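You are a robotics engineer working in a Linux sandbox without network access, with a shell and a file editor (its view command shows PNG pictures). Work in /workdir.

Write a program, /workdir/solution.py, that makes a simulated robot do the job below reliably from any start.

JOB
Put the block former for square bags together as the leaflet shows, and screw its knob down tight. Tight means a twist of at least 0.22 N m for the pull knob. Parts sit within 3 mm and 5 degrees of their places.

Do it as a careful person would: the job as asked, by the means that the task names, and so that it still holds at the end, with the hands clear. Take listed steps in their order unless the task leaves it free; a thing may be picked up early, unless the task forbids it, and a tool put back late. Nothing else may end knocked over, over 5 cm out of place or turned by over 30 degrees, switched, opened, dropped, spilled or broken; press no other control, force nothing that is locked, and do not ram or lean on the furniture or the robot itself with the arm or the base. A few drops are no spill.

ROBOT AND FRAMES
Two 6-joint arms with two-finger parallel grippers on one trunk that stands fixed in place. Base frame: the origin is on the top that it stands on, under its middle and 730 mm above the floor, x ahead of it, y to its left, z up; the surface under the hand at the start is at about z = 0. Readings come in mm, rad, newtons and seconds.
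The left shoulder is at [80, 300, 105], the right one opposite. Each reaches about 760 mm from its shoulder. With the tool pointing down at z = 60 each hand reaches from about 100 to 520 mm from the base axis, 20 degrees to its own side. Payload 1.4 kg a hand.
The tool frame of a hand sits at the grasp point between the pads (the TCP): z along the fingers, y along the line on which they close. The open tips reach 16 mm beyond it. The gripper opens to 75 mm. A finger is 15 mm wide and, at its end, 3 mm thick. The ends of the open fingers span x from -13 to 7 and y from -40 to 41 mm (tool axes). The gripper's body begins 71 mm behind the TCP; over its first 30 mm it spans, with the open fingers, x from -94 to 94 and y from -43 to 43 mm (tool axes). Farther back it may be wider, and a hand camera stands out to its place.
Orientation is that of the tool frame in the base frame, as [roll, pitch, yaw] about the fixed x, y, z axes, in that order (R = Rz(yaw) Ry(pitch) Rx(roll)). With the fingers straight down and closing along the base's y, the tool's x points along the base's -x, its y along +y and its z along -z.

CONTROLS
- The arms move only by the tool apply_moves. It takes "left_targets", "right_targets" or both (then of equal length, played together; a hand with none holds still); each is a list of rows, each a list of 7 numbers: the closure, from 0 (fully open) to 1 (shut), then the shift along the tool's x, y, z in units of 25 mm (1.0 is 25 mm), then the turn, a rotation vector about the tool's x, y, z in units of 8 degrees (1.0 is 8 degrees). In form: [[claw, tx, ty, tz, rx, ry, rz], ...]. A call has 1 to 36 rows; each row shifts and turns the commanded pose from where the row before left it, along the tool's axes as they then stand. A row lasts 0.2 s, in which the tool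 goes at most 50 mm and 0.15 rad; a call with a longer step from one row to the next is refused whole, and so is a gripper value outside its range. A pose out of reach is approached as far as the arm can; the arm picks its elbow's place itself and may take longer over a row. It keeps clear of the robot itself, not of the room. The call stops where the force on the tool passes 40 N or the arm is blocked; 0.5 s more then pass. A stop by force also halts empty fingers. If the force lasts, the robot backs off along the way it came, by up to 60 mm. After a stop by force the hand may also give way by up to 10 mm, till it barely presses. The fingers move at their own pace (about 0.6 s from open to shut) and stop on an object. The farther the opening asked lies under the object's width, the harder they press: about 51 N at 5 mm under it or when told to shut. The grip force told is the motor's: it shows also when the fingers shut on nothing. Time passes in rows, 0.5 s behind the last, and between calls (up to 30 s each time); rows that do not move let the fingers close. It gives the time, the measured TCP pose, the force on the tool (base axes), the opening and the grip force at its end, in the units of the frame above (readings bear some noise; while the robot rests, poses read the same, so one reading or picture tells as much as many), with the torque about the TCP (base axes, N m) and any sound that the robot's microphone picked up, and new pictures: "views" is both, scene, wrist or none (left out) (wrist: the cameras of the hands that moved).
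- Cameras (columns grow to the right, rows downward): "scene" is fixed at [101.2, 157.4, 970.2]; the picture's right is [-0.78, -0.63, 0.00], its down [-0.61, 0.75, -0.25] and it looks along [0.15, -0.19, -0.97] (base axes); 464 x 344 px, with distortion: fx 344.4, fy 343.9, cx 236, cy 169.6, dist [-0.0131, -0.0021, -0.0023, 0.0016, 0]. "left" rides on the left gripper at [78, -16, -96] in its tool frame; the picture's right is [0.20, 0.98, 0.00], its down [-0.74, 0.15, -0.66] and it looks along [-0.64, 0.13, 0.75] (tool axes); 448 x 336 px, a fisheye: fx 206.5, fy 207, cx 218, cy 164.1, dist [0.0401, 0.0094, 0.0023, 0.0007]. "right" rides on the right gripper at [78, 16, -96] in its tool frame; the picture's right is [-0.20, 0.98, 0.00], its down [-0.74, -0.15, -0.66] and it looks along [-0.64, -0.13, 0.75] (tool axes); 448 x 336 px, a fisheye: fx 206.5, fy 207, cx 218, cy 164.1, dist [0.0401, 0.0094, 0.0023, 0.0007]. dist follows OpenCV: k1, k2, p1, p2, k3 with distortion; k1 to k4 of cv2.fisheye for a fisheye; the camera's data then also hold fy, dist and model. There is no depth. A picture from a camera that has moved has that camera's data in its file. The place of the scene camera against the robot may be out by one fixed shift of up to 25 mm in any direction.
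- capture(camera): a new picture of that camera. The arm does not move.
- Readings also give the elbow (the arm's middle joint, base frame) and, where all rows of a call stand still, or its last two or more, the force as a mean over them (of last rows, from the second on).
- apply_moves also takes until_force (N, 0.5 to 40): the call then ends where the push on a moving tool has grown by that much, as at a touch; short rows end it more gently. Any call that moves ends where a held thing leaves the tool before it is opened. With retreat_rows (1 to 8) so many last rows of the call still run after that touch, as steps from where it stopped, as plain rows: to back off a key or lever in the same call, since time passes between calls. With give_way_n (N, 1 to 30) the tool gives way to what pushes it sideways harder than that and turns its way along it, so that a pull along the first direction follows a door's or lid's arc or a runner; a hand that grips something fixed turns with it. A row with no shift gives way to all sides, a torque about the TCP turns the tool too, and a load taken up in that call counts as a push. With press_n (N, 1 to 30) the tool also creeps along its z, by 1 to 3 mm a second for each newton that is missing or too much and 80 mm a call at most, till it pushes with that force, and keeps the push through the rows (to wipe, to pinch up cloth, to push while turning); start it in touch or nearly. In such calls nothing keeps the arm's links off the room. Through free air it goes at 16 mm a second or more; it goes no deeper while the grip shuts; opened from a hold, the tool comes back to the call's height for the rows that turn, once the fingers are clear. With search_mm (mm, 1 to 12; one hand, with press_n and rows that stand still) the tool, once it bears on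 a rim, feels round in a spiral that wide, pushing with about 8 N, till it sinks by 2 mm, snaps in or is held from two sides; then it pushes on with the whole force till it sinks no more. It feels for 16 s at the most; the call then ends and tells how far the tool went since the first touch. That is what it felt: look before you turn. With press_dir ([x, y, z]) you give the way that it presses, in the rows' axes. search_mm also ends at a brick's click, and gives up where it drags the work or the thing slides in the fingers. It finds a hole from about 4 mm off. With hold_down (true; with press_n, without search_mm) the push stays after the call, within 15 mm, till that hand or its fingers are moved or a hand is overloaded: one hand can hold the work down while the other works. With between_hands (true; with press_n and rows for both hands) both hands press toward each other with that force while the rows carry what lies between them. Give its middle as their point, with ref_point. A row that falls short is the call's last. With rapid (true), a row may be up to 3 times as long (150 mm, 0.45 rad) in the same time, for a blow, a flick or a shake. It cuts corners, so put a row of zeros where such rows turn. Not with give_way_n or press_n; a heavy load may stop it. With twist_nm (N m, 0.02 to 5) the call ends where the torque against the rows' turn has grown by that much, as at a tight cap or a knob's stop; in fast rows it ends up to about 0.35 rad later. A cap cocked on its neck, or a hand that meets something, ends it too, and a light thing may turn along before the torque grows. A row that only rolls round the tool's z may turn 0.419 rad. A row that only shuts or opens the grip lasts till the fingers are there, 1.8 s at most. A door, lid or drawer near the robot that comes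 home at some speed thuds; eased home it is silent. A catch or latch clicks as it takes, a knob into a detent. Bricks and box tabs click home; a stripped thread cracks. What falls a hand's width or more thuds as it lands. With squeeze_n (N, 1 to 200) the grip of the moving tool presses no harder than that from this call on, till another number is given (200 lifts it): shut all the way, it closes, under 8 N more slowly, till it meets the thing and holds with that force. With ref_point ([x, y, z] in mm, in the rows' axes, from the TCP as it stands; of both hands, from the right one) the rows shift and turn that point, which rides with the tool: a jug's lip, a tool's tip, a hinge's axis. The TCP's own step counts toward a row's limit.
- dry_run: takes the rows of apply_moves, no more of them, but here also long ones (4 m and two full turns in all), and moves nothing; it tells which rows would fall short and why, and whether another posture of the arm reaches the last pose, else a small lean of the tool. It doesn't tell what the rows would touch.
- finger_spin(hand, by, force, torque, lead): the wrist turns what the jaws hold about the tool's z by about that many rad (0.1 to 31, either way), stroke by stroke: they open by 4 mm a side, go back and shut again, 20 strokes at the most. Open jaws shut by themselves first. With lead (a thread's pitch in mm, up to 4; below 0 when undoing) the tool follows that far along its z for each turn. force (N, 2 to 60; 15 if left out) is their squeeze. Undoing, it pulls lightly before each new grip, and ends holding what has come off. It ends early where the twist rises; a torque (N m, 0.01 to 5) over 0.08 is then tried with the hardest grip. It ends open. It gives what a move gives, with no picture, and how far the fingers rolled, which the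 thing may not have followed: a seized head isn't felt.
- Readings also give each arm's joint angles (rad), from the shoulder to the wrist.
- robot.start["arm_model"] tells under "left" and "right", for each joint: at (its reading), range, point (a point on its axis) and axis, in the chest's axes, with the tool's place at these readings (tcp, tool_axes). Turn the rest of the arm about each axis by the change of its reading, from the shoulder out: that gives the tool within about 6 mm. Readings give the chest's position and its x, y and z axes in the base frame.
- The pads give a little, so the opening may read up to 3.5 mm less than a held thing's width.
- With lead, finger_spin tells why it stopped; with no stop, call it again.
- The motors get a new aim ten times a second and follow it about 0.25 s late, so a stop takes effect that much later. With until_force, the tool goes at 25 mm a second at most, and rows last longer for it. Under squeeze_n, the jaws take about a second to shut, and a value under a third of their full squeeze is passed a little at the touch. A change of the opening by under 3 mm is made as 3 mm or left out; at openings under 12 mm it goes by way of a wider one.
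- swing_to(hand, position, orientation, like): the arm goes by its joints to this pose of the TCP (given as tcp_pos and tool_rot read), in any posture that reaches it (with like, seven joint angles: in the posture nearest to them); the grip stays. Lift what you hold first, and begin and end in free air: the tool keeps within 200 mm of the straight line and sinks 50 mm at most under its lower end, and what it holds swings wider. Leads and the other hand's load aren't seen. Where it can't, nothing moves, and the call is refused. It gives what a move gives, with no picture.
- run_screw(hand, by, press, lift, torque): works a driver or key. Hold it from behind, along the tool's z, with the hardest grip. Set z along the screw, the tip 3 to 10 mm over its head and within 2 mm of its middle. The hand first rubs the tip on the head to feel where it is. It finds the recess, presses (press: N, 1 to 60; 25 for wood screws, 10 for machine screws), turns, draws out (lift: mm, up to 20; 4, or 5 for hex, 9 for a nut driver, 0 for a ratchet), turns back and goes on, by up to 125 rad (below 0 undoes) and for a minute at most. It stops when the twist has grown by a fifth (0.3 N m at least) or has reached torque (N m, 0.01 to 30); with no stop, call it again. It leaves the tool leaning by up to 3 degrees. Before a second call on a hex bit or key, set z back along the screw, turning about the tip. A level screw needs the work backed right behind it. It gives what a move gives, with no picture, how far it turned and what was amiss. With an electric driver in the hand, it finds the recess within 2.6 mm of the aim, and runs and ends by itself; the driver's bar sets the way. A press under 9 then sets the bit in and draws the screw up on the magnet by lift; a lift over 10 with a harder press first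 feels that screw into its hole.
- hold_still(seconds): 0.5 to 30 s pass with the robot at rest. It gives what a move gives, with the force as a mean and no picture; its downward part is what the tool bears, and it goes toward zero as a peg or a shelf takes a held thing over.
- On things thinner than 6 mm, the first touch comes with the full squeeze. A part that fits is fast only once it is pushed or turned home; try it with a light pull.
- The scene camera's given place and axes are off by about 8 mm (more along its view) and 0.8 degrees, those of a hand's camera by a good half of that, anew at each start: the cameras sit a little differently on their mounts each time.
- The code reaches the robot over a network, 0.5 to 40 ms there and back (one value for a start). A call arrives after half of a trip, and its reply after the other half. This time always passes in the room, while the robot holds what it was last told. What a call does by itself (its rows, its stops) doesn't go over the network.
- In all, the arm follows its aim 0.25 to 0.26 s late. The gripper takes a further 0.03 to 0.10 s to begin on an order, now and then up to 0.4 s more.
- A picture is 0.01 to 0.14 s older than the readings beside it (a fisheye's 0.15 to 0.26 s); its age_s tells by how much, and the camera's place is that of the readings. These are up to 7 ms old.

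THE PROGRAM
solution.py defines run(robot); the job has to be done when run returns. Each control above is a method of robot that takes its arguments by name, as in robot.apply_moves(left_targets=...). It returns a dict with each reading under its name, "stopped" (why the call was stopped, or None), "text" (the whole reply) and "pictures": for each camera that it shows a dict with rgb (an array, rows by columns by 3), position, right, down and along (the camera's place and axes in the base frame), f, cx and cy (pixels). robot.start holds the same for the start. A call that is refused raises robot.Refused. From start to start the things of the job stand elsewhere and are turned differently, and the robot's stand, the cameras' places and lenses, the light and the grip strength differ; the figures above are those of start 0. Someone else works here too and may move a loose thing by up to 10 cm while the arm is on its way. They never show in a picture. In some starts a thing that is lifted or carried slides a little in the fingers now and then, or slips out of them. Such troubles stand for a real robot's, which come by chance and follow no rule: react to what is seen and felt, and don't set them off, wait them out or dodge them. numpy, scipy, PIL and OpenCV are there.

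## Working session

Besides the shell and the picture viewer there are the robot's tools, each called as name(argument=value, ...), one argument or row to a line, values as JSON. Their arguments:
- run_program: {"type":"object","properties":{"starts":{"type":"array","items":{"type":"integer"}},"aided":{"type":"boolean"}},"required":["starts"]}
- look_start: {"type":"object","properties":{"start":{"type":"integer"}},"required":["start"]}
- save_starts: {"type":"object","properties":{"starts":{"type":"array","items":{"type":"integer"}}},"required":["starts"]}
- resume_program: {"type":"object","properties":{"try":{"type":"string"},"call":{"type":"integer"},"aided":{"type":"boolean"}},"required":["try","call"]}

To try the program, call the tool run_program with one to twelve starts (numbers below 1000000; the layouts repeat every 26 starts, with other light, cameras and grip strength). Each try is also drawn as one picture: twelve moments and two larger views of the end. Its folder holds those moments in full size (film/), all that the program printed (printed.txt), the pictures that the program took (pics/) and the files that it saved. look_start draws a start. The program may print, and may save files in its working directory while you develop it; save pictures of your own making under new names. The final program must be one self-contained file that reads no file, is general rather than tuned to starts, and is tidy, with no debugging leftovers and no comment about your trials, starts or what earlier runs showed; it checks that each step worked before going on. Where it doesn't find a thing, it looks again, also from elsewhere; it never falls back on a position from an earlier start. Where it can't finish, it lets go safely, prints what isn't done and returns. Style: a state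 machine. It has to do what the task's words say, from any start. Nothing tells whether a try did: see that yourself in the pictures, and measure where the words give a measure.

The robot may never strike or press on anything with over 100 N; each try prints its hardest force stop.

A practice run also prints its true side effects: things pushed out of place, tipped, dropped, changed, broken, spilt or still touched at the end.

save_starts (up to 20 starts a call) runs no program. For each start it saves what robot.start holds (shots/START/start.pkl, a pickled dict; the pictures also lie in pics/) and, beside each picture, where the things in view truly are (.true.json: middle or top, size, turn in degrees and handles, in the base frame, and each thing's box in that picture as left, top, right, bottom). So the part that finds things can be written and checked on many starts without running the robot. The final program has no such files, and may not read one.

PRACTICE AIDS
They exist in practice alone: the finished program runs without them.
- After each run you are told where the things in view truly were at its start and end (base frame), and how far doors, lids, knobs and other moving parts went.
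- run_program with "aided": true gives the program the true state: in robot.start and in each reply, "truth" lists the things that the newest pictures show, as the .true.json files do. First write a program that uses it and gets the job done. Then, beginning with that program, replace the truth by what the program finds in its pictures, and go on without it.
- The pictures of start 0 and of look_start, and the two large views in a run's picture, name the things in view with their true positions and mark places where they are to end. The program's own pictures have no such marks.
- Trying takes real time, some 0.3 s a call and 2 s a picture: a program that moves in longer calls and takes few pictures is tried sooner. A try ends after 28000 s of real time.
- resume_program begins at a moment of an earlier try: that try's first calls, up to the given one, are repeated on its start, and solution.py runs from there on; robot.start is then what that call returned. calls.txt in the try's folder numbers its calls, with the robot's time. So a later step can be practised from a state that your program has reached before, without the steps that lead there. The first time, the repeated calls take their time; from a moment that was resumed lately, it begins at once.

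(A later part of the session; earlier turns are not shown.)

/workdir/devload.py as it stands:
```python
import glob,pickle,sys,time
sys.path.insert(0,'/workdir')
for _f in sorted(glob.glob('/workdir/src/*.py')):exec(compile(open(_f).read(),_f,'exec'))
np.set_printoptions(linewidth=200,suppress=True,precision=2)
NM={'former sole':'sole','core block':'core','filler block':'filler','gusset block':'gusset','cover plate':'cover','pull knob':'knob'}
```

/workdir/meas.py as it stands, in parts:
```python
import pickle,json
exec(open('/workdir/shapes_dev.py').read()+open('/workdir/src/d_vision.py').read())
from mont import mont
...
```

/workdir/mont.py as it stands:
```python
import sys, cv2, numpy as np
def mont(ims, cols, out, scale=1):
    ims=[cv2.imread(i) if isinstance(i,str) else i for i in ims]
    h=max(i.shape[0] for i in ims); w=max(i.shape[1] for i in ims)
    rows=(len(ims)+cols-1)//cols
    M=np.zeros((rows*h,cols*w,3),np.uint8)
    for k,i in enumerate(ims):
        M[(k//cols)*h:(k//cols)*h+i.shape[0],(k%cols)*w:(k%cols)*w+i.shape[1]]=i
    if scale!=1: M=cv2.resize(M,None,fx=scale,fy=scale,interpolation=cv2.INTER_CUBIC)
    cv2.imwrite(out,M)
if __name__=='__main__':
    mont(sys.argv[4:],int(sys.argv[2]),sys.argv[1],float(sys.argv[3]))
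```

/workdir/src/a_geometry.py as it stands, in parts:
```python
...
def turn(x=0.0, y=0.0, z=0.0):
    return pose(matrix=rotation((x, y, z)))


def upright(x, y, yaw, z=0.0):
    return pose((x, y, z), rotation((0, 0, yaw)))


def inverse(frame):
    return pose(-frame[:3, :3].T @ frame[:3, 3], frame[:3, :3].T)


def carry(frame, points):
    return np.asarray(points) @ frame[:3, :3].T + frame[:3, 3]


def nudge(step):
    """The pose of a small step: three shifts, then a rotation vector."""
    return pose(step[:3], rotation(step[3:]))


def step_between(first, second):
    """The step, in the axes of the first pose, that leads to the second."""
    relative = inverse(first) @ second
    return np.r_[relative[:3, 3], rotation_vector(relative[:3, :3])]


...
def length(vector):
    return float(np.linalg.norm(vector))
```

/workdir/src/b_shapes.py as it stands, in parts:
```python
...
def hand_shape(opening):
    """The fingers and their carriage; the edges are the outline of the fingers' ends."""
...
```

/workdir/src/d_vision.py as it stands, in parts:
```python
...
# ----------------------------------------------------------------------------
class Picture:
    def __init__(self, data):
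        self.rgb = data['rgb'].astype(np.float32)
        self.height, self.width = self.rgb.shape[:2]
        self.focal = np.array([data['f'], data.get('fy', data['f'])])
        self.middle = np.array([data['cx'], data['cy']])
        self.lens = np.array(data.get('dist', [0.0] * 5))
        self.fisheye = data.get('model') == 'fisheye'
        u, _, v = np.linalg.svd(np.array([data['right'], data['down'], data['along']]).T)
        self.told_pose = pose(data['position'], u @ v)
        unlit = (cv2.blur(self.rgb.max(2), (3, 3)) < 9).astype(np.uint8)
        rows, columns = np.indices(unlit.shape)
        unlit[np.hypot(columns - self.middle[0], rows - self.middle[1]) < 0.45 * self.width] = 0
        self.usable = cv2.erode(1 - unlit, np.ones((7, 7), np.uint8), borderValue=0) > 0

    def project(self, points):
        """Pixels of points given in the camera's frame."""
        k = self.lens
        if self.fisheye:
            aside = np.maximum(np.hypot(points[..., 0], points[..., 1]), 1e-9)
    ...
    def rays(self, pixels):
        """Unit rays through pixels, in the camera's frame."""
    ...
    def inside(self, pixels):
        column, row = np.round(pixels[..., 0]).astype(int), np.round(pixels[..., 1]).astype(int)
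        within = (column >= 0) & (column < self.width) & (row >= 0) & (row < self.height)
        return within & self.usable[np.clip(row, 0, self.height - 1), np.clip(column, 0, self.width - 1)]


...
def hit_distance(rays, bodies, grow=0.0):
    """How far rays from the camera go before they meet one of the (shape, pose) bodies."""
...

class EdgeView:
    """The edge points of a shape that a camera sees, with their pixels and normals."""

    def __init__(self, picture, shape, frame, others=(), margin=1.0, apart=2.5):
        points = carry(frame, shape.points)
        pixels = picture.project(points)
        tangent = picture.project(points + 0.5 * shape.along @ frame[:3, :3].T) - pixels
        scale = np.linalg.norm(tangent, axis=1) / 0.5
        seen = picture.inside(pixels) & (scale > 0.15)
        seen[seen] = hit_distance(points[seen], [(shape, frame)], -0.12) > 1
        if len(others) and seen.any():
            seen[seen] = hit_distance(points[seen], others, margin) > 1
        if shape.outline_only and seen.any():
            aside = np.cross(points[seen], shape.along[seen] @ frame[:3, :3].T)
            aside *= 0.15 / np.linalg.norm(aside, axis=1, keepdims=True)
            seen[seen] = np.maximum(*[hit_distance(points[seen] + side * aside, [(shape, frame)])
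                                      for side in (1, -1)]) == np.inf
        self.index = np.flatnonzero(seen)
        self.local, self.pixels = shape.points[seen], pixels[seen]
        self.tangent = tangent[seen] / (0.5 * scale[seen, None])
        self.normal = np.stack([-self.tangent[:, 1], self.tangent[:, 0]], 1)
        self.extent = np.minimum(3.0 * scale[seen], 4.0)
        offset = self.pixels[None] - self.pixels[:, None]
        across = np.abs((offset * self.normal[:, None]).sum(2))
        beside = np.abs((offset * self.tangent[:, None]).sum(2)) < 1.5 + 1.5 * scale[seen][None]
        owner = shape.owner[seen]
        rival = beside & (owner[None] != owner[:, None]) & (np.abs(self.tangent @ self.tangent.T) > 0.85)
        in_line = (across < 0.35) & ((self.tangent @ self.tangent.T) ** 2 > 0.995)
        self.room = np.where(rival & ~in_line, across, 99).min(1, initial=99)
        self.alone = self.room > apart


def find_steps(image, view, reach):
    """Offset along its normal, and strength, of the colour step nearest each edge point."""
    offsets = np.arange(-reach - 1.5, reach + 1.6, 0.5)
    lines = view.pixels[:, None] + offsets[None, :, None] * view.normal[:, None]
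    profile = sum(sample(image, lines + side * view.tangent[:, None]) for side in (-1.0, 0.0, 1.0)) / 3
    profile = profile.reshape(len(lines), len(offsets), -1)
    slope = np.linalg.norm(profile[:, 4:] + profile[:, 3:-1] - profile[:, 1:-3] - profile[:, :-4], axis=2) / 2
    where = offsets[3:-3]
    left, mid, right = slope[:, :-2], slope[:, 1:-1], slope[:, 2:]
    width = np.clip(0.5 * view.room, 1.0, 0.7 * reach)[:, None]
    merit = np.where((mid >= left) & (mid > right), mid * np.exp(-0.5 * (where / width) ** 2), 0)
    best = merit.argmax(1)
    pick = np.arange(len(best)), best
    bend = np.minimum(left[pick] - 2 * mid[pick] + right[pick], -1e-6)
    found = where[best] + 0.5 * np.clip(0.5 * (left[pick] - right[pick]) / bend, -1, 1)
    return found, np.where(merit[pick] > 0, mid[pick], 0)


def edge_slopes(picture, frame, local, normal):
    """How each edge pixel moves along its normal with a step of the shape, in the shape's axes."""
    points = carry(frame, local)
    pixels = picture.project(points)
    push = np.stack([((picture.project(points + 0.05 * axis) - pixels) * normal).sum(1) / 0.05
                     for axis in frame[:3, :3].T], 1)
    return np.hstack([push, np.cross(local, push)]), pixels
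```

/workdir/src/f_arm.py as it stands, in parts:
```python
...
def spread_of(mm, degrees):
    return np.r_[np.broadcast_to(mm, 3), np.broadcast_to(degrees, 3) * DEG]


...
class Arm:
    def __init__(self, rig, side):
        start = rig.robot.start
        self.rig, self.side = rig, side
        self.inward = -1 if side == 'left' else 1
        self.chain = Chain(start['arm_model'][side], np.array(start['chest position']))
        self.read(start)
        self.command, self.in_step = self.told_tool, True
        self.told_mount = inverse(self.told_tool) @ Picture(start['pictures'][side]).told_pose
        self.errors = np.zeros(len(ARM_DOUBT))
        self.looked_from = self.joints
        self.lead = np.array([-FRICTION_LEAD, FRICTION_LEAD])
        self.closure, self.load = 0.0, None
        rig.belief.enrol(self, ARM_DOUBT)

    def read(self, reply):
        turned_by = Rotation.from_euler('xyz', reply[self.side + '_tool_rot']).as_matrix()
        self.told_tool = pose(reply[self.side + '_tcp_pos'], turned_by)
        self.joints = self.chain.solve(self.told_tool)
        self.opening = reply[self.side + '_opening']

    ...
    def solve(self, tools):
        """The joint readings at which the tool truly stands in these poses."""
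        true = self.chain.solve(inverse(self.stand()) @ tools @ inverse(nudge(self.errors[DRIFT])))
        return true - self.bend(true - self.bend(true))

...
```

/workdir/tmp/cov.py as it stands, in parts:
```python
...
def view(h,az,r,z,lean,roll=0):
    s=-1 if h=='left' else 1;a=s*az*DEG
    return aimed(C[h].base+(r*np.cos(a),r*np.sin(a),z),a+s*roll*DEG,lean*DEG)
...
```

run_program(
  starts=[4,5,7,8,12,14,16,17,19,20,21,24],
)

```text
start 4: the program ran to its end; ended at 61 s after 40 calls; force stops 0; side effects: none; picture: runs/012_start4/film.png
truly, at the start (base frame, mm): former sole middle [307.0, -340.0, 63.0], turned -62.0 degrees; core block middle [557.0, -250.0, 50.0], turned 105.0 degrees; filler block middle [308.0, -59.0, 50.0], turned -49.0 degrees; gusset block middle [279.0, 73.0, 50.0], turned -15.0 degrees; filler block middle [568.0, -370.0, 50.0], turned -119.0 degrees; gusset block middle [371.0, -480.0, 50.0], turned -103.0 degrees; cover plate middle [344.0, -180.0, 6.0], turned -34.0 degrees; pull knob middle [175.0, -6.0, 18.0], turned -175.0 degrees; banded white bag stack middle [247.0, 474.0, 19.0], turned 47.0 degrees; leaflet middle [617.0, 82.0, 133.0], turned -43.0 degrees
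truly, at the end (base frame, mm): former sole middle [307.0, -340.0, 63.0], turned -62.0 degrees; core block middle [557.0, -250.0, 50.0], turned 105.0 degrees; filler block middle [308.0, -59.0, 50.0], turned -49.0 degrees; gusset block middle [279.0, 73.0, 50.0], turned -15.0 degrees; filler block middle [568.0, -370.0, 50.0], turned -119.0 degrees; gusset block middle [371.0, -480.0, 50.0], turned -103.0 degrees; cover plate middle [344.0, -180.0, 6.0], turned -34.0 degrees; pull knob middle [175.0, -6.0, 18.0], turned -175.0 degrees; banded white bag stack middle [247.0, 474.0, 19.0], turned 47.0 degrees

start 5: the program ran to its end; ended at 60 s after 40 calls; force stops 0; side effects: none; picture: runs/012_start5/film.png
truly, at the start (base frame, mm): former sole middle [394.0, 232.0, 63.0], turned 166.0 degrees; core block middle [512.0, 483.0, 50.0], turned -18.0 degrees; filler block middle [397.0, 457.0, 50.0], turned -154.0 degrees; gusset block middle [309.0, 93.0, 50.0], turned -106.0 degrees; filler block middle [13.0, 136.0, 50.0], turned -71.0 degrees; gusset block middle [215.0, 1.0, 50.0], turned 39.0 degrees; cover plate middle [190.0, 214.0, 6.0], turned 16.0 degrees; pull knob middle [535.0, 240.0, 18.0], turned -104.0 degrees; leaflet middle [538.0, -15.0, 133.0], turned -141.0 degrees
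truly, at the end (base frame, mm): former sole middle [394.0, 232.0, 63.0], turned 166.0 degrees; core block middle [512.0, 483.0, 50.0], turned -18.0 degrees; filler block middle [397.0, 457.0, 50.0], turned -154.0 degrees; gusset block middle [309.0, 93.0, 50.0], turned -106.0 degrees; filler block middle [13.0, 136.0, 50.0], turned -71.0 degrees; gusset block middle [215.0, 1.0, 50.0], turned 39.0 degrees; cover plate middle [190.0, 214.0, 6.0], turned 16.0 degrees; pull knob middle [535.0, 240.0, 18.0], turned -104.0 degrees

start 7: the program ran to its end; ended at 61 s after 40 calls; force stops 0; side effects: none; picture: runs/012_start7/film.png
truly, at the start (base frame, mm): former sole middle [468.0, -24.0, 63.0], turned -80.0 degrees; core block middle [208.0, 310.0, 50.0], turned 36.0 degrees; filler block middle [278.0, 200.0, 50.0], turned -82.0 degrees; gusset block middle [331.0, -170.0, 50.0], turned 162.0 degrees; filler block middle [297.0, -75.0, 50.0], turned 6.0 degrees; gusset block middle [167.0, -16.0, 50.0], turned 28.0 degrees; cover plate middle [236.0, -224.0, 6.0], turned 64.0 degrees; pull knob middle [350.0, 60.0, 18.0], turned 111.0 degrees; banded white bag stack middle [660.0, 510.0, 19.0], turned 2.0 degrees; leaflet middle [636.0, -9.0, 133.0], turned -88.0 degrees
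truly, at the end (base frame, mm): former sole middle [468.0, -24.0, 63.0], turned -80.0 degrees; core block middle [208.0, 310.0, 50.0], turned 36.0 degrees; filler block middle [278.0, 200.0, 50.0], turned -82.0 degrees; gusset block middle [331.0, -170.0, 50.0], turned 162.0 degrees; filler block middle [297.0, -75.0, 50.0], turned 6.0 degrees; gusset block middle [167.0, -16.0, 50.0], turned 28.0 degrees; cover plate middle [236.0, -224.0, 6.0], turned 64.0 degrees

start 8: the program ran to its end; ended at 61 s after 40 calls; force stops 0; side effects: none; picture: runs/012_start8/film.png
truly, at the start (base frame, mm): former sole middle [311.0, 169.0, 63.0], turned 148.0 degrees; core block middle [74.0, 123.0, 50.0], turned -160.0 degrees; filler block middle [405.0, -31.0, 50.0], turned -62.0 degrees; gusset block middle [414.0, 219.0, 50.0], turned -179.0 degrees; filler block middle [266.0, -17.0, 50.0], turned -141.0 degrees; gusset block middle [224.0, -322.0, 50.0], turned 55.0 degrees; cover plate middle [228.0, -205.0, 6.0], turned 19.0 degrees; pull knob middle [478.0, 91.0, 18.0], turned 22.0 degrees; banded white bag stack middle [660.0, 510.0, 19.0], turned 2.0 degrees; leaflet middle [646.0, -29.0, 133.0], turned -91.0 degrees
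truly, at the end (base frame, mm): former sole middle [311.0, 169.0, 63.0], turned 148.0 degrees; core block middle [74.0, 123.0, 50.0], turned -160.0 degrees; filler block middle [405.0, -31.0, 50.0], turned -62.0 degrees; gusset block middle [414.0, 219.0, 50.0], turned -179.0 degrees; filler block middle [266.0, -17.0, 50.0], turned -141.0 degrees; gusset block middle [224.0, -322.0, 50.0], turned 55.0 degrees; cover plate middle [228.0, -205.0, 6.0], turned 19.0 degrees; pull knob middle [478.0, 91.0, 18.0], turned 22.0 degrees

start 12: the program ran to its end; ended at 61 s after 40 calls; force stops 0; side effects: none; picture: runs/012_start12/film.png
truly, at the start (base frame, mm): former sole middle [332.0, 498.0, 63.0], turned 119.0 degrees; core block middle [338.0, 153.0, 50.0], turned 17.0 degrees; filler block middle [538.0, 319.0, 50.0], turned 16.0 degrees; gusset block middle [373.0, 239.0, 50.0], turned -52.0 degrees; filler block middle [254.0, 48.0, 50.0], turned -129.0 degrees; gusset block middle [428.0, 116.0, 50.0], turned -172.0 degrees; cover plate middle [232.0, 304.0, 6.0], turned 110.0 degrees; pull knob middle [421.0, 307.0, 18.0], turned 83.0 degrees; leaflet middle [609.0, 39.0, 133.0], turned -131.0 degrees
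truly, at the end (base frame, mm): former sole middle [332.0, 498.0, 63.0], turned 119.0 degrees; core block middle [338.0, 153.0, 50.0], turned 17.0 degrees; filler block middle [538.0, 319.0, 50.0], turned 16.0 degrees; gusset block middle [373.0, 239.0, 50.0], turned -52.0 degrees; filler block middle [254.0, 48.0, 50.0], turned -129.0 degrees; gusset block middle [428.0, 116.0, 50.0], turned -172.0 degrees; cover plate middle [232.0, 304.0, 6.0], turned 110.0 degrees; pull knob middle [421.0, 307.0, 18.0], turned 83.0 degrees

start 14: the program ran to its end; ended at 62 s after 41 calls; force stops 0; side effects: none; picture: runs/012_start14/film.png
truly, at the start (base frame, mm): former sole middle [461.0, 54.0, 63.0], turned 147.0 degrees; core block middle [180.0, 87.0, 50.0], turned -122.0 degrees; filler block middle [319.0, 144.0, 50.0], turned 142.0 degrees; gusset block middle [315.0, 341.0, 50.0], turned -117.0 degrees; filler block middle [201.0, -15.0, 50.0], turned 45.0 degrees; gusset block middle [198.0, -145.0, 50.0], turned 153.0 degrees; cover plate middle [319.0, -147.0, 6.0], turned 43.0 degrees; pull knob middle [531.0, 214.0, 18.0], turned 10.0 degrees; leaflet middle [482.0, -241.0, 133.0], turned -134.0 degrees
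truly, at the end (base frame, mm): former sole middle [461.0, 54.0, 63.0], turned 147.0 degrees; core block middle [180.0, 87.0, 50.0], turned -122.0 degrees; filler block middle [319.0, 144.0, 50.0], turned 142.0 degrees; gusset block middle [315.0, 341.0, 50.0], turned -117.0 degrees; filler block middle [201.0, -15.0, 50.0], turned 45.0 degrees; gusset block middle [198.0, -145.0, 50.0], turned 153.0 degrees; cover plate middle [319.0, -147.0, 6.0], turned 43.0 degrees; pull knob middle [531.0, 214.0, 18.0], turned 10.0 degrees; leaflet middle [482.0, -241.0, 133.0], turned -134.0 degrees

start 16: the program ran to its end; ended at 61 s after 40 calls; force stops 0; side effects: none; picture: runs/012_start16/film.png
truly, at the start (base frame, mm): former sole middle [545.0, 316.0, 63.0], turned 36.0 degrees; core block middle [485.0, 432.0, 50.0], turned 74.0 degrees; filler block middle [281.0, 232.0, 50.0], turned 32.0 degrees; gusset block middle [398.0, 287.0, 50.0], turned 102.0 degrees; filler block middle [364.0, -24.0, 50.0], turned 107.0 degrees; gusset block middle [275.0, 112.0, 50.0], turned 80.0 degrees; cover plate middle [111.0, -159.0, 6.0], turned -64.0 degrees; pull knob middle [470.0, -27.0, 18.0], turned -45.0 degrees; leaflet middle [597.0, -132.0, 133.0], turned -133.0 degrees
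truly, at the end (base frame, mm): former sole middle [545.0, 316.0, 63.0], turned 36.0 degrees; core block middle [485.0, 432.0, 50.0], turned 74.0 degrees; filler block middle [281.0, 232.0, 50.0], turned 32.0 degrees; gusset block middle [398.0, 287.0, 50.0], turned 102.0 degrees; filler block middle [364.0, -24.0, 50.0], turned 107.0 degrees; gusset block middle [275.0, 112.0, 50.0], turned 80.0 degrees; cover plate middle [111.0, -159.0, 6.0], turned -64.0 degrees; pull knob middle [470.0, -27.0, 18.0], turned -45.0 degrees

start 17: the program ran to its end; ended at 60 s after 40 calls; force stops 0; side effects: none; picture: runs/012_start17/film.png
truly, at the start (base frame, mm): former sole middle [466.0, 254.0, 63.0], turned 25.0 degrees; core block middle [307.0, 192.0, 50.0], turned 180.0 degrees; filler block middle [581.0, 317.0, 50.0], turned 112.0 degrees; gusset block middle [485.0, 85.0, 50.0], turned 41.0 degrees; filler block middle [385.0, 122.0, 50.0], turned 135.0 degrees; gusset block middle [128.0, -38.0, 50.0], turned -108.0 degrees; cover plate middle [142.0, 56.0, 6.0], turned -46.0 degrees; pull knob middle [399.0, 356.0, 18.0], turned 113.0 degrees; leaflet middle [598.0, -34.0, 133.0], turned -139.0 degrees
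truly, at the end (base frame, mm): former sole middle [466.0, 254.0, 63.0], turned 25.0 degrees; core block middle [307.0, 192.0, 50.0], turned 180.0 degrees; filler block middle [581.0, 317.0, 50.0], turned 112.0 degrees; gusset block middle [485.0, 85.0, 50.0], turned 41.0 degrees; filler block middle [385.0, 122.0, 50.0], turned 135.0 degrees; gusset block middle [128.0, -38.0, 50.0], turned -108.0 degrees; cover plate middle [142.0, 56.0, 6.0], turned -46.0 degrees; pull knob middle [399.0, 356.0, 18.0], turned 113.0 degrees

start 19: the program ran to its end; ended at 62 s after 40 calls; force stops 0; side effects: none; picture: runs/012_start19/film.png
truly, at the start (base frame, mm): former sole middle [319.0, 239.0, 63.0], turned -12.0 degrees; core block middle [461.0, 322.0, 50.0], turned 179.0 degrees; filler block middle [478.0, 178.0, 50.0], turned 82.0 degrees; gusset block middle [697.0, 346.0, 50.0], turned -127.0 degrees; filler block middle [280.0, 119.0, 50.0], turned -51.0 degrees; gusset block middle [368.0, 139.0, 50.0], turned 131.0 degrees; cover plate middle [95.0, 115.0, 6.0], turned 26.0 degrees; pull knob middle [369.0, 525.0, 18.0], turned 68.0 degrees; leaflet middle [622.0, 56.0, 133.0], turned -144.0 degrees
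truly, at the end (base frame, mm): former sole middle [319.0, 239.0, 63.0], turned -12.0 degrees; core block middle [461.0, 322.0, 50.0], turned 179.0 degrees; filler block middle [478.0, 178.0, 50.0], turned 82.0 degrees; gusset block middle [697.0, 346.0, 50.0], turned -127.0 degrees; filler block middle [280.0, 119.0, 50.0], turned -51.0 degrees; gusset block middle [368.0, 139.0, 50.0], turned 131.0 degrees; cover plate middle [95.0, 115.0, 6.0], turned 26.0 degrees; pull knob middle [369.0, 525.0, 18.0], turned 68.0 degrees

start 20: the program ran to its end; ended at 61 s after 40 calls; force stops 0; side effects: none; picture: runs/012_start20/film.png
truly, at the start (base frame, mm): former sole middle [119.0, 73.0, 63.0], turned 102.0 degrees; core block middle [359.0, -10.0, 50.0], turned -132.0 degrees; filler block middle [300.0, 505.0, 50.0], turned 113.0 degrees; gusset block middle [265.0, 322.0, 50.0], turned 134.0 degrees; filler block middle [249.0, -162.0, 50.0], turned -79.0 degrees; gusset block middle [299.0, 124.0, 50.0], turned -101.0 degrees; cover plate middle [62.0, -109.0, 6.0], turned 1.0 degrees; pull knob middle [400.0, 84.0, 18.0], turned -43.0 degrees; leaflet middle [595.0, 115.0, 133.0], turned -94.0 degrees; banded white bag stack middle [610.0, 660.0, 19.0], turned 2.0 degrees
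truly, at the end (base frame, mm): former sole middle [119.0, 73.0, 63.0], turned 102.0 degrees; core block middle [359.0, -10.0, 50.0], turned -132.0 degrees; filler block middle [300.0, 505.0, 50.0], turned 113.0 degrees; gusset block middle [265.0, 322.0, 50.0], turned 134.0 degrees; filler block middle [249.0, -162.0, 50.0], turned -79.0 degrees; gusset block middle [299.0, 124.0, 50.0], turned -101.0 degrees; cover plate middle [62.0, -109.0, 6.0], turned 1.0 degrees; pull knob middle [400.0, 84.0, 18.0], turned -43.0 degrees

start 21: the program ran to its end; ended at 60 s after 40 calls; force stops 0; side effects: none; picture: runs/012_start21/film.png
truly, at the start (base frame, mm): former sole middle [385.0, 196.0, 63.0], turned -1.0 degrees; core block middle [356.0, -32.0, 50.0], turned 96.0 degrees; filler block middle [155.0, 72.0, 50.0], turned -84.0 degrees; gusset block middle [128.0, -79.0, 50.0], turned -168.0 degrees; filler block middle [469.0, -258.0, 50.0], turned -20.0 degrees; gusset block middle [264.0, -350.0, 50.0], turned 31.0 degrees; cover plate middle [292.0, -147.0, 6.0], turned -32.0 degrees; pull knob middle [301.0, 59.0, 18.0], turned 155.0 degrees; leaflet middle [622.0, -58.0, 133.0], turned -89.0 degrees; banded white bag stack middle [660.0, 510.0, 19.0], turned 2.0 degrees
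truly, at the end (base frame, mm): former sole middle [385.0, 196.0, 63.0], turned -1.0 degrees; core block middle [356.0, -32.0, 50.0], turned 96.0 degrees; filler block middle [155.0, 72.0, 50.0], turned -84.0 degrees; gusset block middle [128.0, -79.0, 50.0], turned -168.0 degrees; filler block middle [469.0, -258.0, 50.0], turned -20.0 degrees; gusset block middle [264.0, -350.0, 50.0], turned 31.0 degrees; cover plate middle [292.0, -147.0, 6.0], turned -32.0 degrees; pull knob middle [301.0, 59.0, 18.0], turned 155.0 degrees

start 24: the program ran to its end; ended at 60 s after 40 calls; force stops 0; side effects: none; picture: runs/012_start24/film.png
truly, at the start (base frame, mm): former sole middle [323.0, -29.0, 63.0], turned -76.0 degrees; core block middle [469.0, -213.0, 50.0], turned -29.0 degrees; filler block middle [220.0, 39.0, 50.0], turned -96.0 degrees; gusset block middle [245.0, -137.0, 50.0], turned 11.0 degrees; filler block middle [368.0, -347.0, 50.0], turned -127.0 degrees; gusset block middle [524.0, -354.0, 50.0], turned -59.0 degrees; cover plate middle [523.0, -481.0, 6.0], turned 60.0 degrees; pull knob middle [377.0, -243.0, 18.0], turned 103.0 degrees; banded white bag stack middle [247.0, 474.0, 19.0], turned 47.0 degrees; leaflet middle [699.0, -9.0, 133.0], turned -40.0 degrees
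truly, at the end (base frame, mm): former sole middle [323.0, -29.0, 63.0], turned -76.0 degrees; core block middle [469.0, -213.0, 50.0], turned -29.0 degrees; filler block middle [220.0, 39.0, 50.0], turned -96.0 degrees; gusset block middle [245.0, -137.0, 50.0], turned 11.0 degrees; filler block middle [368.0, -347.0, 50.0], turned -127.0 degrees; gusset block middle [524.0, -354.0, 50.0], turned -59.0 degrees; cover plate middle [523.0, -481.0, 6.0], turned 60.0 degrees; pull knob middle [377.0, -243.0, 18.0], turned 103.0 degrees; banded white bag stack middle [247.0, 474.0, 19.0], turned 47.0 degrees
```

```bash
cd /workdir; python - <<'EOF'
import pickle,cv2
from mont import mont
L=pickle.load(open('runs/011_start0/log.pkl','rb'))['log']
mont([e['pic']['rgb'][...,::-1] for e in L[9:18]],3,'tmp/a.png',1)
EOF
```

```text
(no output)
```

View /workdir/tmp/a.png

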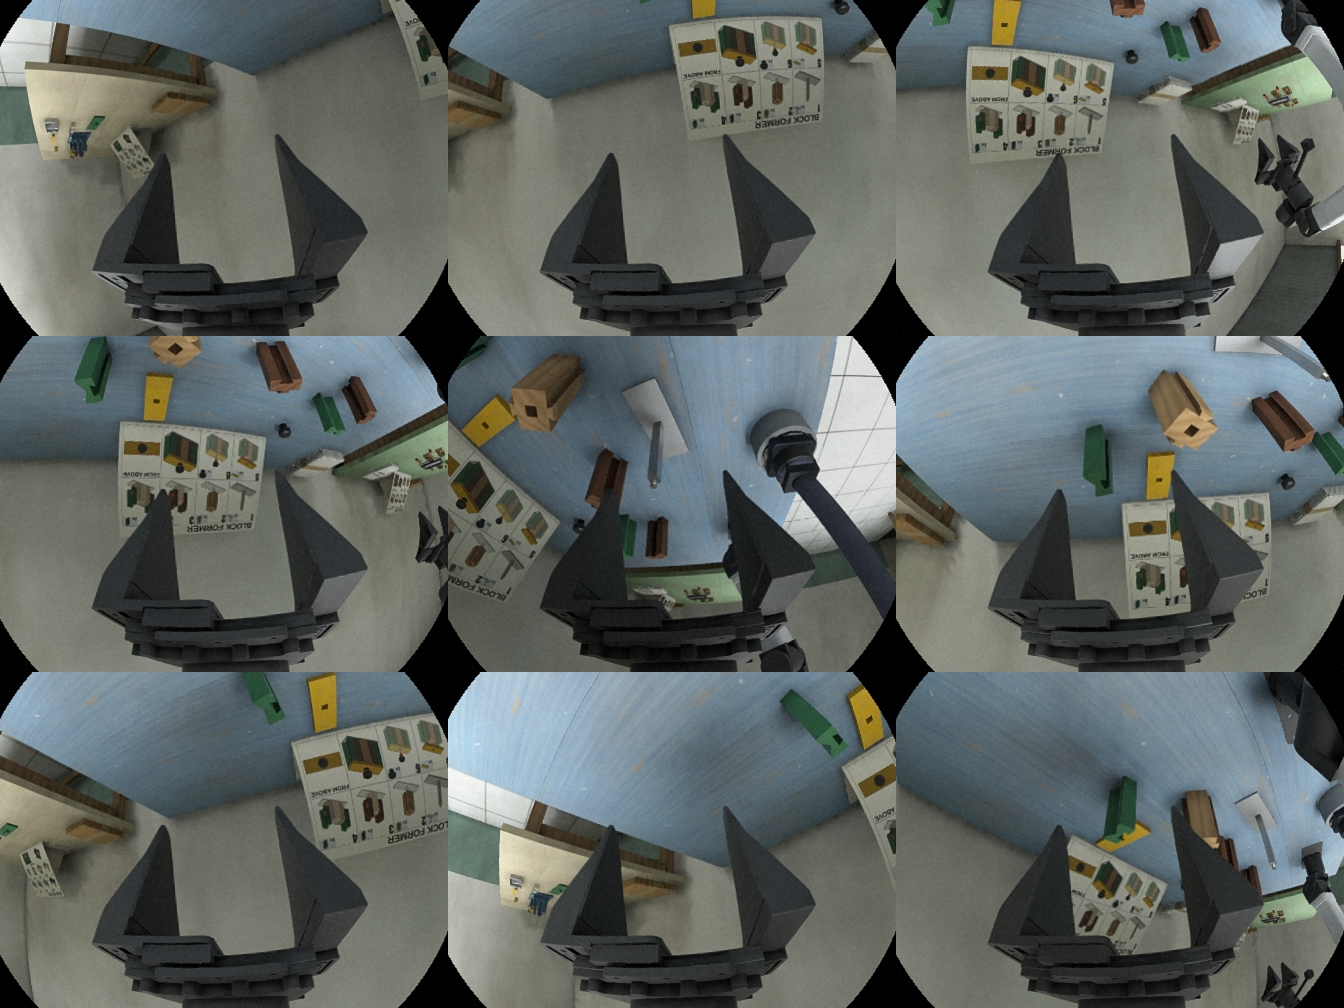

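```bash
cd /workdir && python - <<'EOF'
s=open('src/d_vision.py').read()
a=s.index('class EdgeView');
s=s[:a]+'''class EdgeView:
    """The edge points of a shape that a camera sees, with their pixels, normals and weights."""

    def __init__(self, picture, shape, frame, others):
        points, along = carry(frame, shape.points), shape.along @ frame[:3, :3].T
        pixels = picture.project(points)
        tangent = (picture.project(points + 0.5 * along) - pixels) / 0.5
        scale = np.linalg.norm(tangent, axis=1)
        seen = picture.inside(pixels) & (scale > 0.12)
        seen[seen] = hit_distance(points[seen], [(shape, frame)], -0.12) > 1
        aside = np.cross(points[seen], along[seen])
        aside *= 0.2 / np.linalg.norm(aside, axis=1, keepdims=True)
        outline = seen.copy()
        outline[seen] = np.isinf(np.maximum(*[hit_distance(points[seen] + side * aside, [(shape, frame)])
                                              for side in (1, -1)]))
        if shape.outline_only:
            seen &= outline
        seen[seen] = hit_distance(points[seen], others, -0.1) > 1
        seen[seen] = hit_distance(points[seen], others, 1.5) > 1 - 4 / np.linalg.norm(points[seen], axis=1)
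        self.local, self.pixels, self.outline = shape.points[seen], pixels[seen], outline[seen]
        self.tangent = tangent[seen] / scale[seen, None]
        self.normal = np.stack([-self.tangent[:, 1], self.tangent[:, 0]], 1)
        offset = self.pixels[None] - self.pixels[:, None]
        across = np.abs((offset * self.normal[:, None]).sum(2))
        beside = np.abs((offset * self.tangent[:, None]).sum(2)) < 0.5 + 1.5 * scale[seen][None]
        parallel, owner = np.abs(self.tangent @ self.tangent.T), shape.owner[seen]
        rival = beside & (owner[None] != owner[:, None]) & (parallel > 0.85) & ((across > 0.35) | (parallel < 0.997))
        room = np.where(rival, across, 99).min(1, initial=99)
        self.room = np.where(self.outline, np.maximum(room, 6), room)
        self.weight = np.where(room > 2.5, 1, np.where(self.outline, 0.4, 0.04)) * np.minimum(scale[seen], 1.3)


'''+s[s.index('def find_steps'):]+'''

class Match:
    """The pose of a shape that best fits the edges in a picture, near a guess of known spread."""

    def __init__(self, picture, shape, guess, spread, start, others, reaches):
        self.frame, self.support, self.extent = start, 0.0, 0.0
        prior = np.linalg.inv(spread)
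        for reach in reaches:
            self.view = view = EdgeView(picture, shape, self.frame, others)
            self.extent = view.weight.sum()
            if self.extent < 3:
                return
            offset, strength = find_steps(picture.tones, view, reach)
            found = view.pixels + offset[:, None] * view.normal
            self.clarity = strength ** 2 / (strength ** 2 + 9 ** 2)
            for sweep in range(3):
                slopes, pixels = edge_slopes(picture, self.frame, view.local, view.normal)
                self.miss = miss = ((found - pixels) * view.normal).sum(1)
                width = max(0.4, reach / (2.5 + 1.5 * sweep))
                weight = view.weight * self.clarity / (1 + (miss / width) ** 2) / max(0.5, reach / 4) ** 2
                information, pull = slopes.T @ (slopes * weight[:, None]), slopes.T @ (weight * miss)
                home = step_between(self.frame, guess)
                self.frame = self.frame @ nudge(np.linalg.solve(information + prior, pull + prior @ home))
        counts = view.weight * np.where(view.outline, 1, 0.5)
        self.support = counts @ (self.clarity / (1 + (miss / 0.8) ** 4)) / counts.sum()
        self.range = length(carry(self.frame, shape.centre))
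        sight_line = self.frame[:3, :3].T @ carry(self.frame, shape.centre)
        floor = np.diag(np.r_[np.full(3, 0.0012 * self.range), np.full(3, (0.1 + 0.001 * self.range) * DEG)] ** 2)
        floor[:3, :3] += np.outer(sight_line, sight_line) * 0.004 ** 2
        soften = np.linalg.inv(np.eye(6) + information @ floor)
        self.information, self.pull = soften @ information, soften @ (pull - information @ home)
        self.surprise = step_between(guess, self.frame) @ np.linalg.solve(spread + floor, step_between(guess, self.frame))
'''
s=s.replace("""        self.usable = cv2.erode(1 - unlit, np.ones((7, 7), np.uint8), borderValue=0) > 0
""","""        self.usable = cv2.erode(1 - unlit, np.ones((7, 7), np.uint8), borderValue=0) > 0
        self.pixel_rays = self.rays(np.stack([columns, rows], -1))
        self.hues = hues_of(self.rgb)
        grey = self.rgb.mean(2, keepdims=True)
        self.tones = np.concatenate([grey, 1.5 * (self.rgb - grey)], 2)
""")
s=s.replace('''class Picture:''','''def hues_of(rgb):
    """Redness, blueness and brightness, as logarithms, set against the blue of the table."""
    red, green, blue = np.log(cv2.GaussianBlur(rgb, (0, 0), 0.6) + 6).transpose(2, 0, 1)
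    hues = np.stack([red - green, blue - green, (red + green + blue) / 3], -1)
    table = (hues[..., 0] < -0.08) & (hues[..., 1] > 0.04) & (hues[..., 2] > 4)
    if table.sum() > 2000:
        hues += np.float32(TABLE_HUE - np.median(hues[table], axis=0))
    return hues


class Picture:''')
s=s.replace('def hues_of','TABLE_HUE = np.array([-0.2, 0.14, 4.8])\n\n\ndef hues_of',1)
open('src/d_vision.py','w').write(s)
EOF
cat > tmp/col.py <<'EOF'
exec(open('/workdir/devload.py').read())
LAY=pickle.load(open('tmp/layouts.pkl','rb'));SH={k:globals()[k+'_shape']() for k in NM.values()}
class R:pass
out={k:[] for k in list(SH)+['table','post','paper']}
for d in sorted(glob.glob('runs/01[12]_start*')):
    s=int(d.split('start')[-1]);D=pickle.load(open(d+'/log.pkl','rb'));r=R();r.start=D['start'];rig=Rig(r);n=0;meds=[]
    things=[(NM[t['name']],upright(*t['centre'][:2],t['yaw']*DEG)) for t in LAY[s] if t['name'] in NM]
    for e in D['log']:
        if e['tag'][2]>300:continue
        p=Picture(e['pic']);K=inverse(p.told_pose);arm=rig.arms[e['side']=='right'];hand=(hand_shape(75),inverse(arm.told_mount))
        lg=np.log(p.rgb+6);h=np.stack([lg[...,0]-lg[...,1],lg[...,2]-lg[...,1],lg.mean(2)],-1);tb=(h[...,0]<-.08)&(h[...,1]>.04)&(h[...,2]>4);meds.append(np.median(h[tb],0))
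        for k,F in things:
            T=K@F;c=carry(T,SH[k].centre)
            if length(c)>420 or not p.inside(p.project(carry(T,SH[k].points))).all():continue
            oth=[hand]+[(SH[a],K@b) for a,b in things if b is not F]
            if (hit_distance(carry(T,SH[k].points),oth,8)<1).any():continue
            best=None
            for dx in(-.04,0,.04):
                for dy in(-.04,0,.04):
                    G=turn(dx,dy,0)@T;m=Match(p,SH[k],G,np.diag(spread_of(12,2.5)**2),G,[],(8,4,2))
                    if best is None or m.support>best.support:best=m
            if best.support<.62:continue
            n+=1;dep=hit_distance(p.pixel_rays.reshape(-1,3),[(SH[k],best.frame)]).reshape(p.height,p.width);M=np.isfinite(dep).astype(np.uint8)
            In=cv2.erode(M,np.ones((3,3)))>0;H=p.hues[In]
            if k=='sole':
                z=carry(inverse(best.frame),p.pixel_rays[In]*dep[In][:,None])[:,2];out['post'].append(H[z>4][::2]);H=H[z<=4]
            out[k].append(H[np.random.choice(len(H),200)])
            ring=(cv2.dilate(M,np.ones((25,25)))-cv2.dilate(M,np.ones((7,7))))>0;H=p.hues[ring&p.usable];out['table'].append(H[np.random.choice(len(H),100)])
    print(s,n,np.median(meds[:5],0),np.median(meds[-5:],0),np.std(meds[:5],0),flush=True)
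pickle.dump(out,open('tmp/col.pkl','wb'))
for k,v in out.items():
    if v:v=np.vstack(v);print(k,len(v),np.percentile(v,[2,16,50,84,98],axis=0).T.round(2).tolist())
EOF
time OMP_NUM_THREADS=1 python tmp/col.py
```

```text
0 12 [-0.19  0.1   4.95] [-0.15  0.09  4.8 ] [0.   0.01 0.12]
10 7 [-0.14  0.08  4.9 ] [-0.17  0.1   4.82] [0.   0.   0.08]
25 3 [-0.12  0.04  4.86] [-0.13  0.05  5.05] [0.   0.   0.11]
12 14 [-0.12  0.06  4.73] [-0.14  0.05  4.59] [0.   0.   0.13]
14 8 [-0.12  0.06  4.9 ] [-0.13  0.06  4.91] [0.   0.   0.06]
16 10 [-0.16  0.08  4.74] [-0.12  0.05  4.81] [0.  0.  0.1]
17 7 [-0.16  0.13  5.13] [-0.1   0.09  4.87] [0.   0.   0.07]
19 8 [-0.1   0.06  4.9 ] [-0.09  0.05  4.86] [0.  0.  0.1]
20 7 [-0.12  0.06  5.07] [-0.11  0.05  4.92] [0.   0.   0.09]
21 14 [-0.16  0.08  4.98] [-0.13  0.05  4.83] [0.  0.  0.1]
24 11 [-0.1   0.05  5.01] [-0.17  0.08  5.06] [0.   0.   0.03]
4 8 [-0.11  0.06  4.92] [-0.12  0.07  4.91] [0.01 0.   0.18]
5 8 [-0.13  0.09  5.04] [-0.13  0.11  4.85] [0.   0.   0.08]
7 7 [-0.16  0.1   4.97] [-0.15  0.09  5.12] [0.   0.   0.08]
8 12 [-0.13  0.07  5.04] [-0.12  0.07  5.13] [0.01 0.   0.11]
sole 2800 [[-0.09, -0.07, -0.07, -0.06, -0.05], [0.01, 0.02, 0.04, 0.05, 0.06], [4.52, 4.67, 4.81, 5.13, 5.34]]
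core 3200 [[0.07, 0.11, 0.13, 0.16, 0.21], [-0.41, -0.31, -0.28, -0.24, -0.18], [3.6, 4.01, 4.36, 4.73, 5.02]]
filler 8600 [[0.06, 0.17, 0.24, 0.28, 0.37], [-0.34, -0.23, -0.18, -0.1, -0.01], [2.81, 3.53, 3.85, 4.2, 4.51]]
gusset 6800 [[-0.79, -0.64, -0.57, -0.5, -0.39], [-0.38, -0.29, -0.24, -0.16, -0.05], [3.06, 3.7, 4.0, 4.3, 4.6]]
cover 1600 [[0.1, 0.13, 0.15, 0.17, 0.2], [-1.33, -1.19, -1.04, -0.84, -0.64], [3.72, 4.44, 4.65, 4.86, 5.08]]
knob 4200 [[-0.25, -0.17, -0.08, -0.05, -0.04], [0.02, 0.04, 0.06, 0.13, 0.18], [2.89, 3.43, 3.73, 3.92, 4.28]]
table 13600 [[-0.25, -0.22, -0.2, -0.17, 0.01], [-0.22, 0.12, 0.14, 0.15, 0.17], [3.92, 4.51, 4.73, 4.89, 5.1]]
post 3293 [[-0.2, -0.18, -0.13, -0.09, -0.07], [0.03, 0.05, 0.09, 0.13, 0.15], [4.23, 4.41, 4.55, 4.73, 4.98]]
real	0m40.173s
user	0m39.772s
sys	0m0.245s
```

```bash
cd /workdir && python - <<'EOF'
s=open('src/d_vision.py').read()
a=s.index('TABLE_HUE');b=s.index('class Picture')
s=s[:a]+'''# Mean and spread of redness, blueness and brightness, once the camera's cast is taken out
COLOURS = {'table': ((-0.13, 0.10, 4.7), (0.035, 0.028, 0.4)), 'sole': ((0.0, -0.01, 4.9), (0.025, 0.04, 0.35)),
           'core': ((0.20, -0.32, 4.4), (0.04, 0.06, 0.4)), 'filler': ((0.31, -0.21, 3.8), (0.07, 0.07, 0.42)),
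           'gusset': ((-0.48, -0.27, 4.0), (0.12, 0.1, 0.45)), 'cover': ((0.22, -1.05, 4.6), (0.05, 0.22, 0.4)),
           'knob': ((-0.02, 0.03, 3.6), (0.055, 0.05, 0.35))}


def hues_of(rgb):
    red, green, blue = np.log(cv2.GaussianBlur(rgb.astype(np.float32), (0, 0), 0.6) + 6).transpose(2, 0, 1)
    return np.stack([red - green, blue - green, (red + green + blue) / 3], -1)


def colour_cast(rgb):
    """How a camera's colours are off, judged by the blue table top, which has to be in the picture."""
    hues = hues_of(rgb).reshape(-1, 3)
    hues = hues[(hues[:, 2] > np.median(hues[:, 2]) - 0.3) & (hues[:, 1] > -0.08)]
    blueness = hues[:, 1] - hues[:, 0]
    table = hues[np.abs(blueness - np.percentile(blueness, 88) + 0.02) < 0.07]
    return np.median(table, axis=0) - COLOURS['table'][0]


def colour_shares(hues):
    """For each known colour, how likely each pixel is to show it."""
    odds = {name: (1 + (((hues - np.float32(mean)) / np.float32(spread)) ** 2).sum(-1) / 5) ** -4 / np.prod(spread)
            for name, (mean, spread) in COLOURS.items()}
    total = sum(odds.values()) + 0.5
    return {name: (value / total).astype(np.float32) for name, value in odds.items()}


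'''+s[b:]
s=s.replace("""    def __init__(self, data):
        self.rgb = data['rgb'].astype(np.float32)
        self.height, self.width = self.rgb.shape[:2]
""","""    def __init__(self, data, cast):
        rgb = data['rgb'].astype(np.float32)
        self.height, self.width = rgb.shape[:2]
""").replace("cv2.blur(self.rgb.max(2)","cv2.blur(rgb.max(2)").replace("""        self.hues = hues_of(self.rgb)
        grey = self.rgb.mean(2, keepdims=True)
        self.tones = np.concatenate([grey, 1.5 * (self.rgb - grey)], 2)
""","""        self.shares = colour_shares(hues_of(rgb) - np.float32(cast))
        grey = rgb.mean(2, keepdims=True)
        self.tones = np.concatenate([grey, 1.5 * (rgb - grey)], 2) * np.float32(np.exp(-cast[2]))
""")
open('src/d_vision.py','w').write(s)
s=open('src/f_arm.py').read()
s=s.replace("""        self.told_mount = inverse(self.told_tool) @ Picture(start['pictures'][side]).told_pose
""","""        self.cast = colour_cast(start['pictures'][side]['rgb'])
        self.told_mount = inverse(self.told_tool) @ Picture(start['pictures'][side], self.cast).told_pose
""")
open('src/f_arm.py','w').write(s)
EOF
cat >> devload.py <<'EOF'
from mont import mont
PAL=dict(table=(160,90,30),sole=(255,255,255),core=(90,190,255),filler=(30,30,200),gusset=(0,200,0),cover=(0,255,255),knob=(255,0,255))
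def classim(p):return sum(v[...,None]*np.float32(PAL[k]) for k,v in p.shares.items()).astype(np.uint8)
EOF
cat > tmp/cls.py <<'EOF'
exec(open('/workdir/devload.py').read())
ims=[]
for s in range(40):
    st=pickle.load(open(f'shots/{s}/start.pkl','rb'));c=np.array([colour_cast(st['pictures'][h]['rgb']) for h in('left','right','scene')]);ims.append(c)
ims=np.array(ims);print(ims.min(0),ims.max(0));ims=[]
for d,i in(('011_start25',4),('012_start19',5),('012_start17',13),('012_start4',14),('012_start24',12),('012_start12',3)):
    D=pickle.load(open(f'runs/{d}/log.pkl','rb'));e=D['log'][i];p=Picture(e['pic'],colour_cast(D['start']['pictures'][e['side']]['rgb']))
    ims+=[e['pic']['rgb'][:230,:,::-1],classim(p)[:230]]
mont(ims,4,'tmp/a.png',0.85)
EOF
OMP_NUM_THREADS=1 python tmp/cls.py
```

```text
[[-0.07 -0.09  0.03]
 [-0.09 -0.1   0.02]
 [-0.12 -0.11 -0.09]] [[0.07 0.05 0.46]
 [0.08 0.04 0.53]
 [0.08 0.1  0.47]]
```

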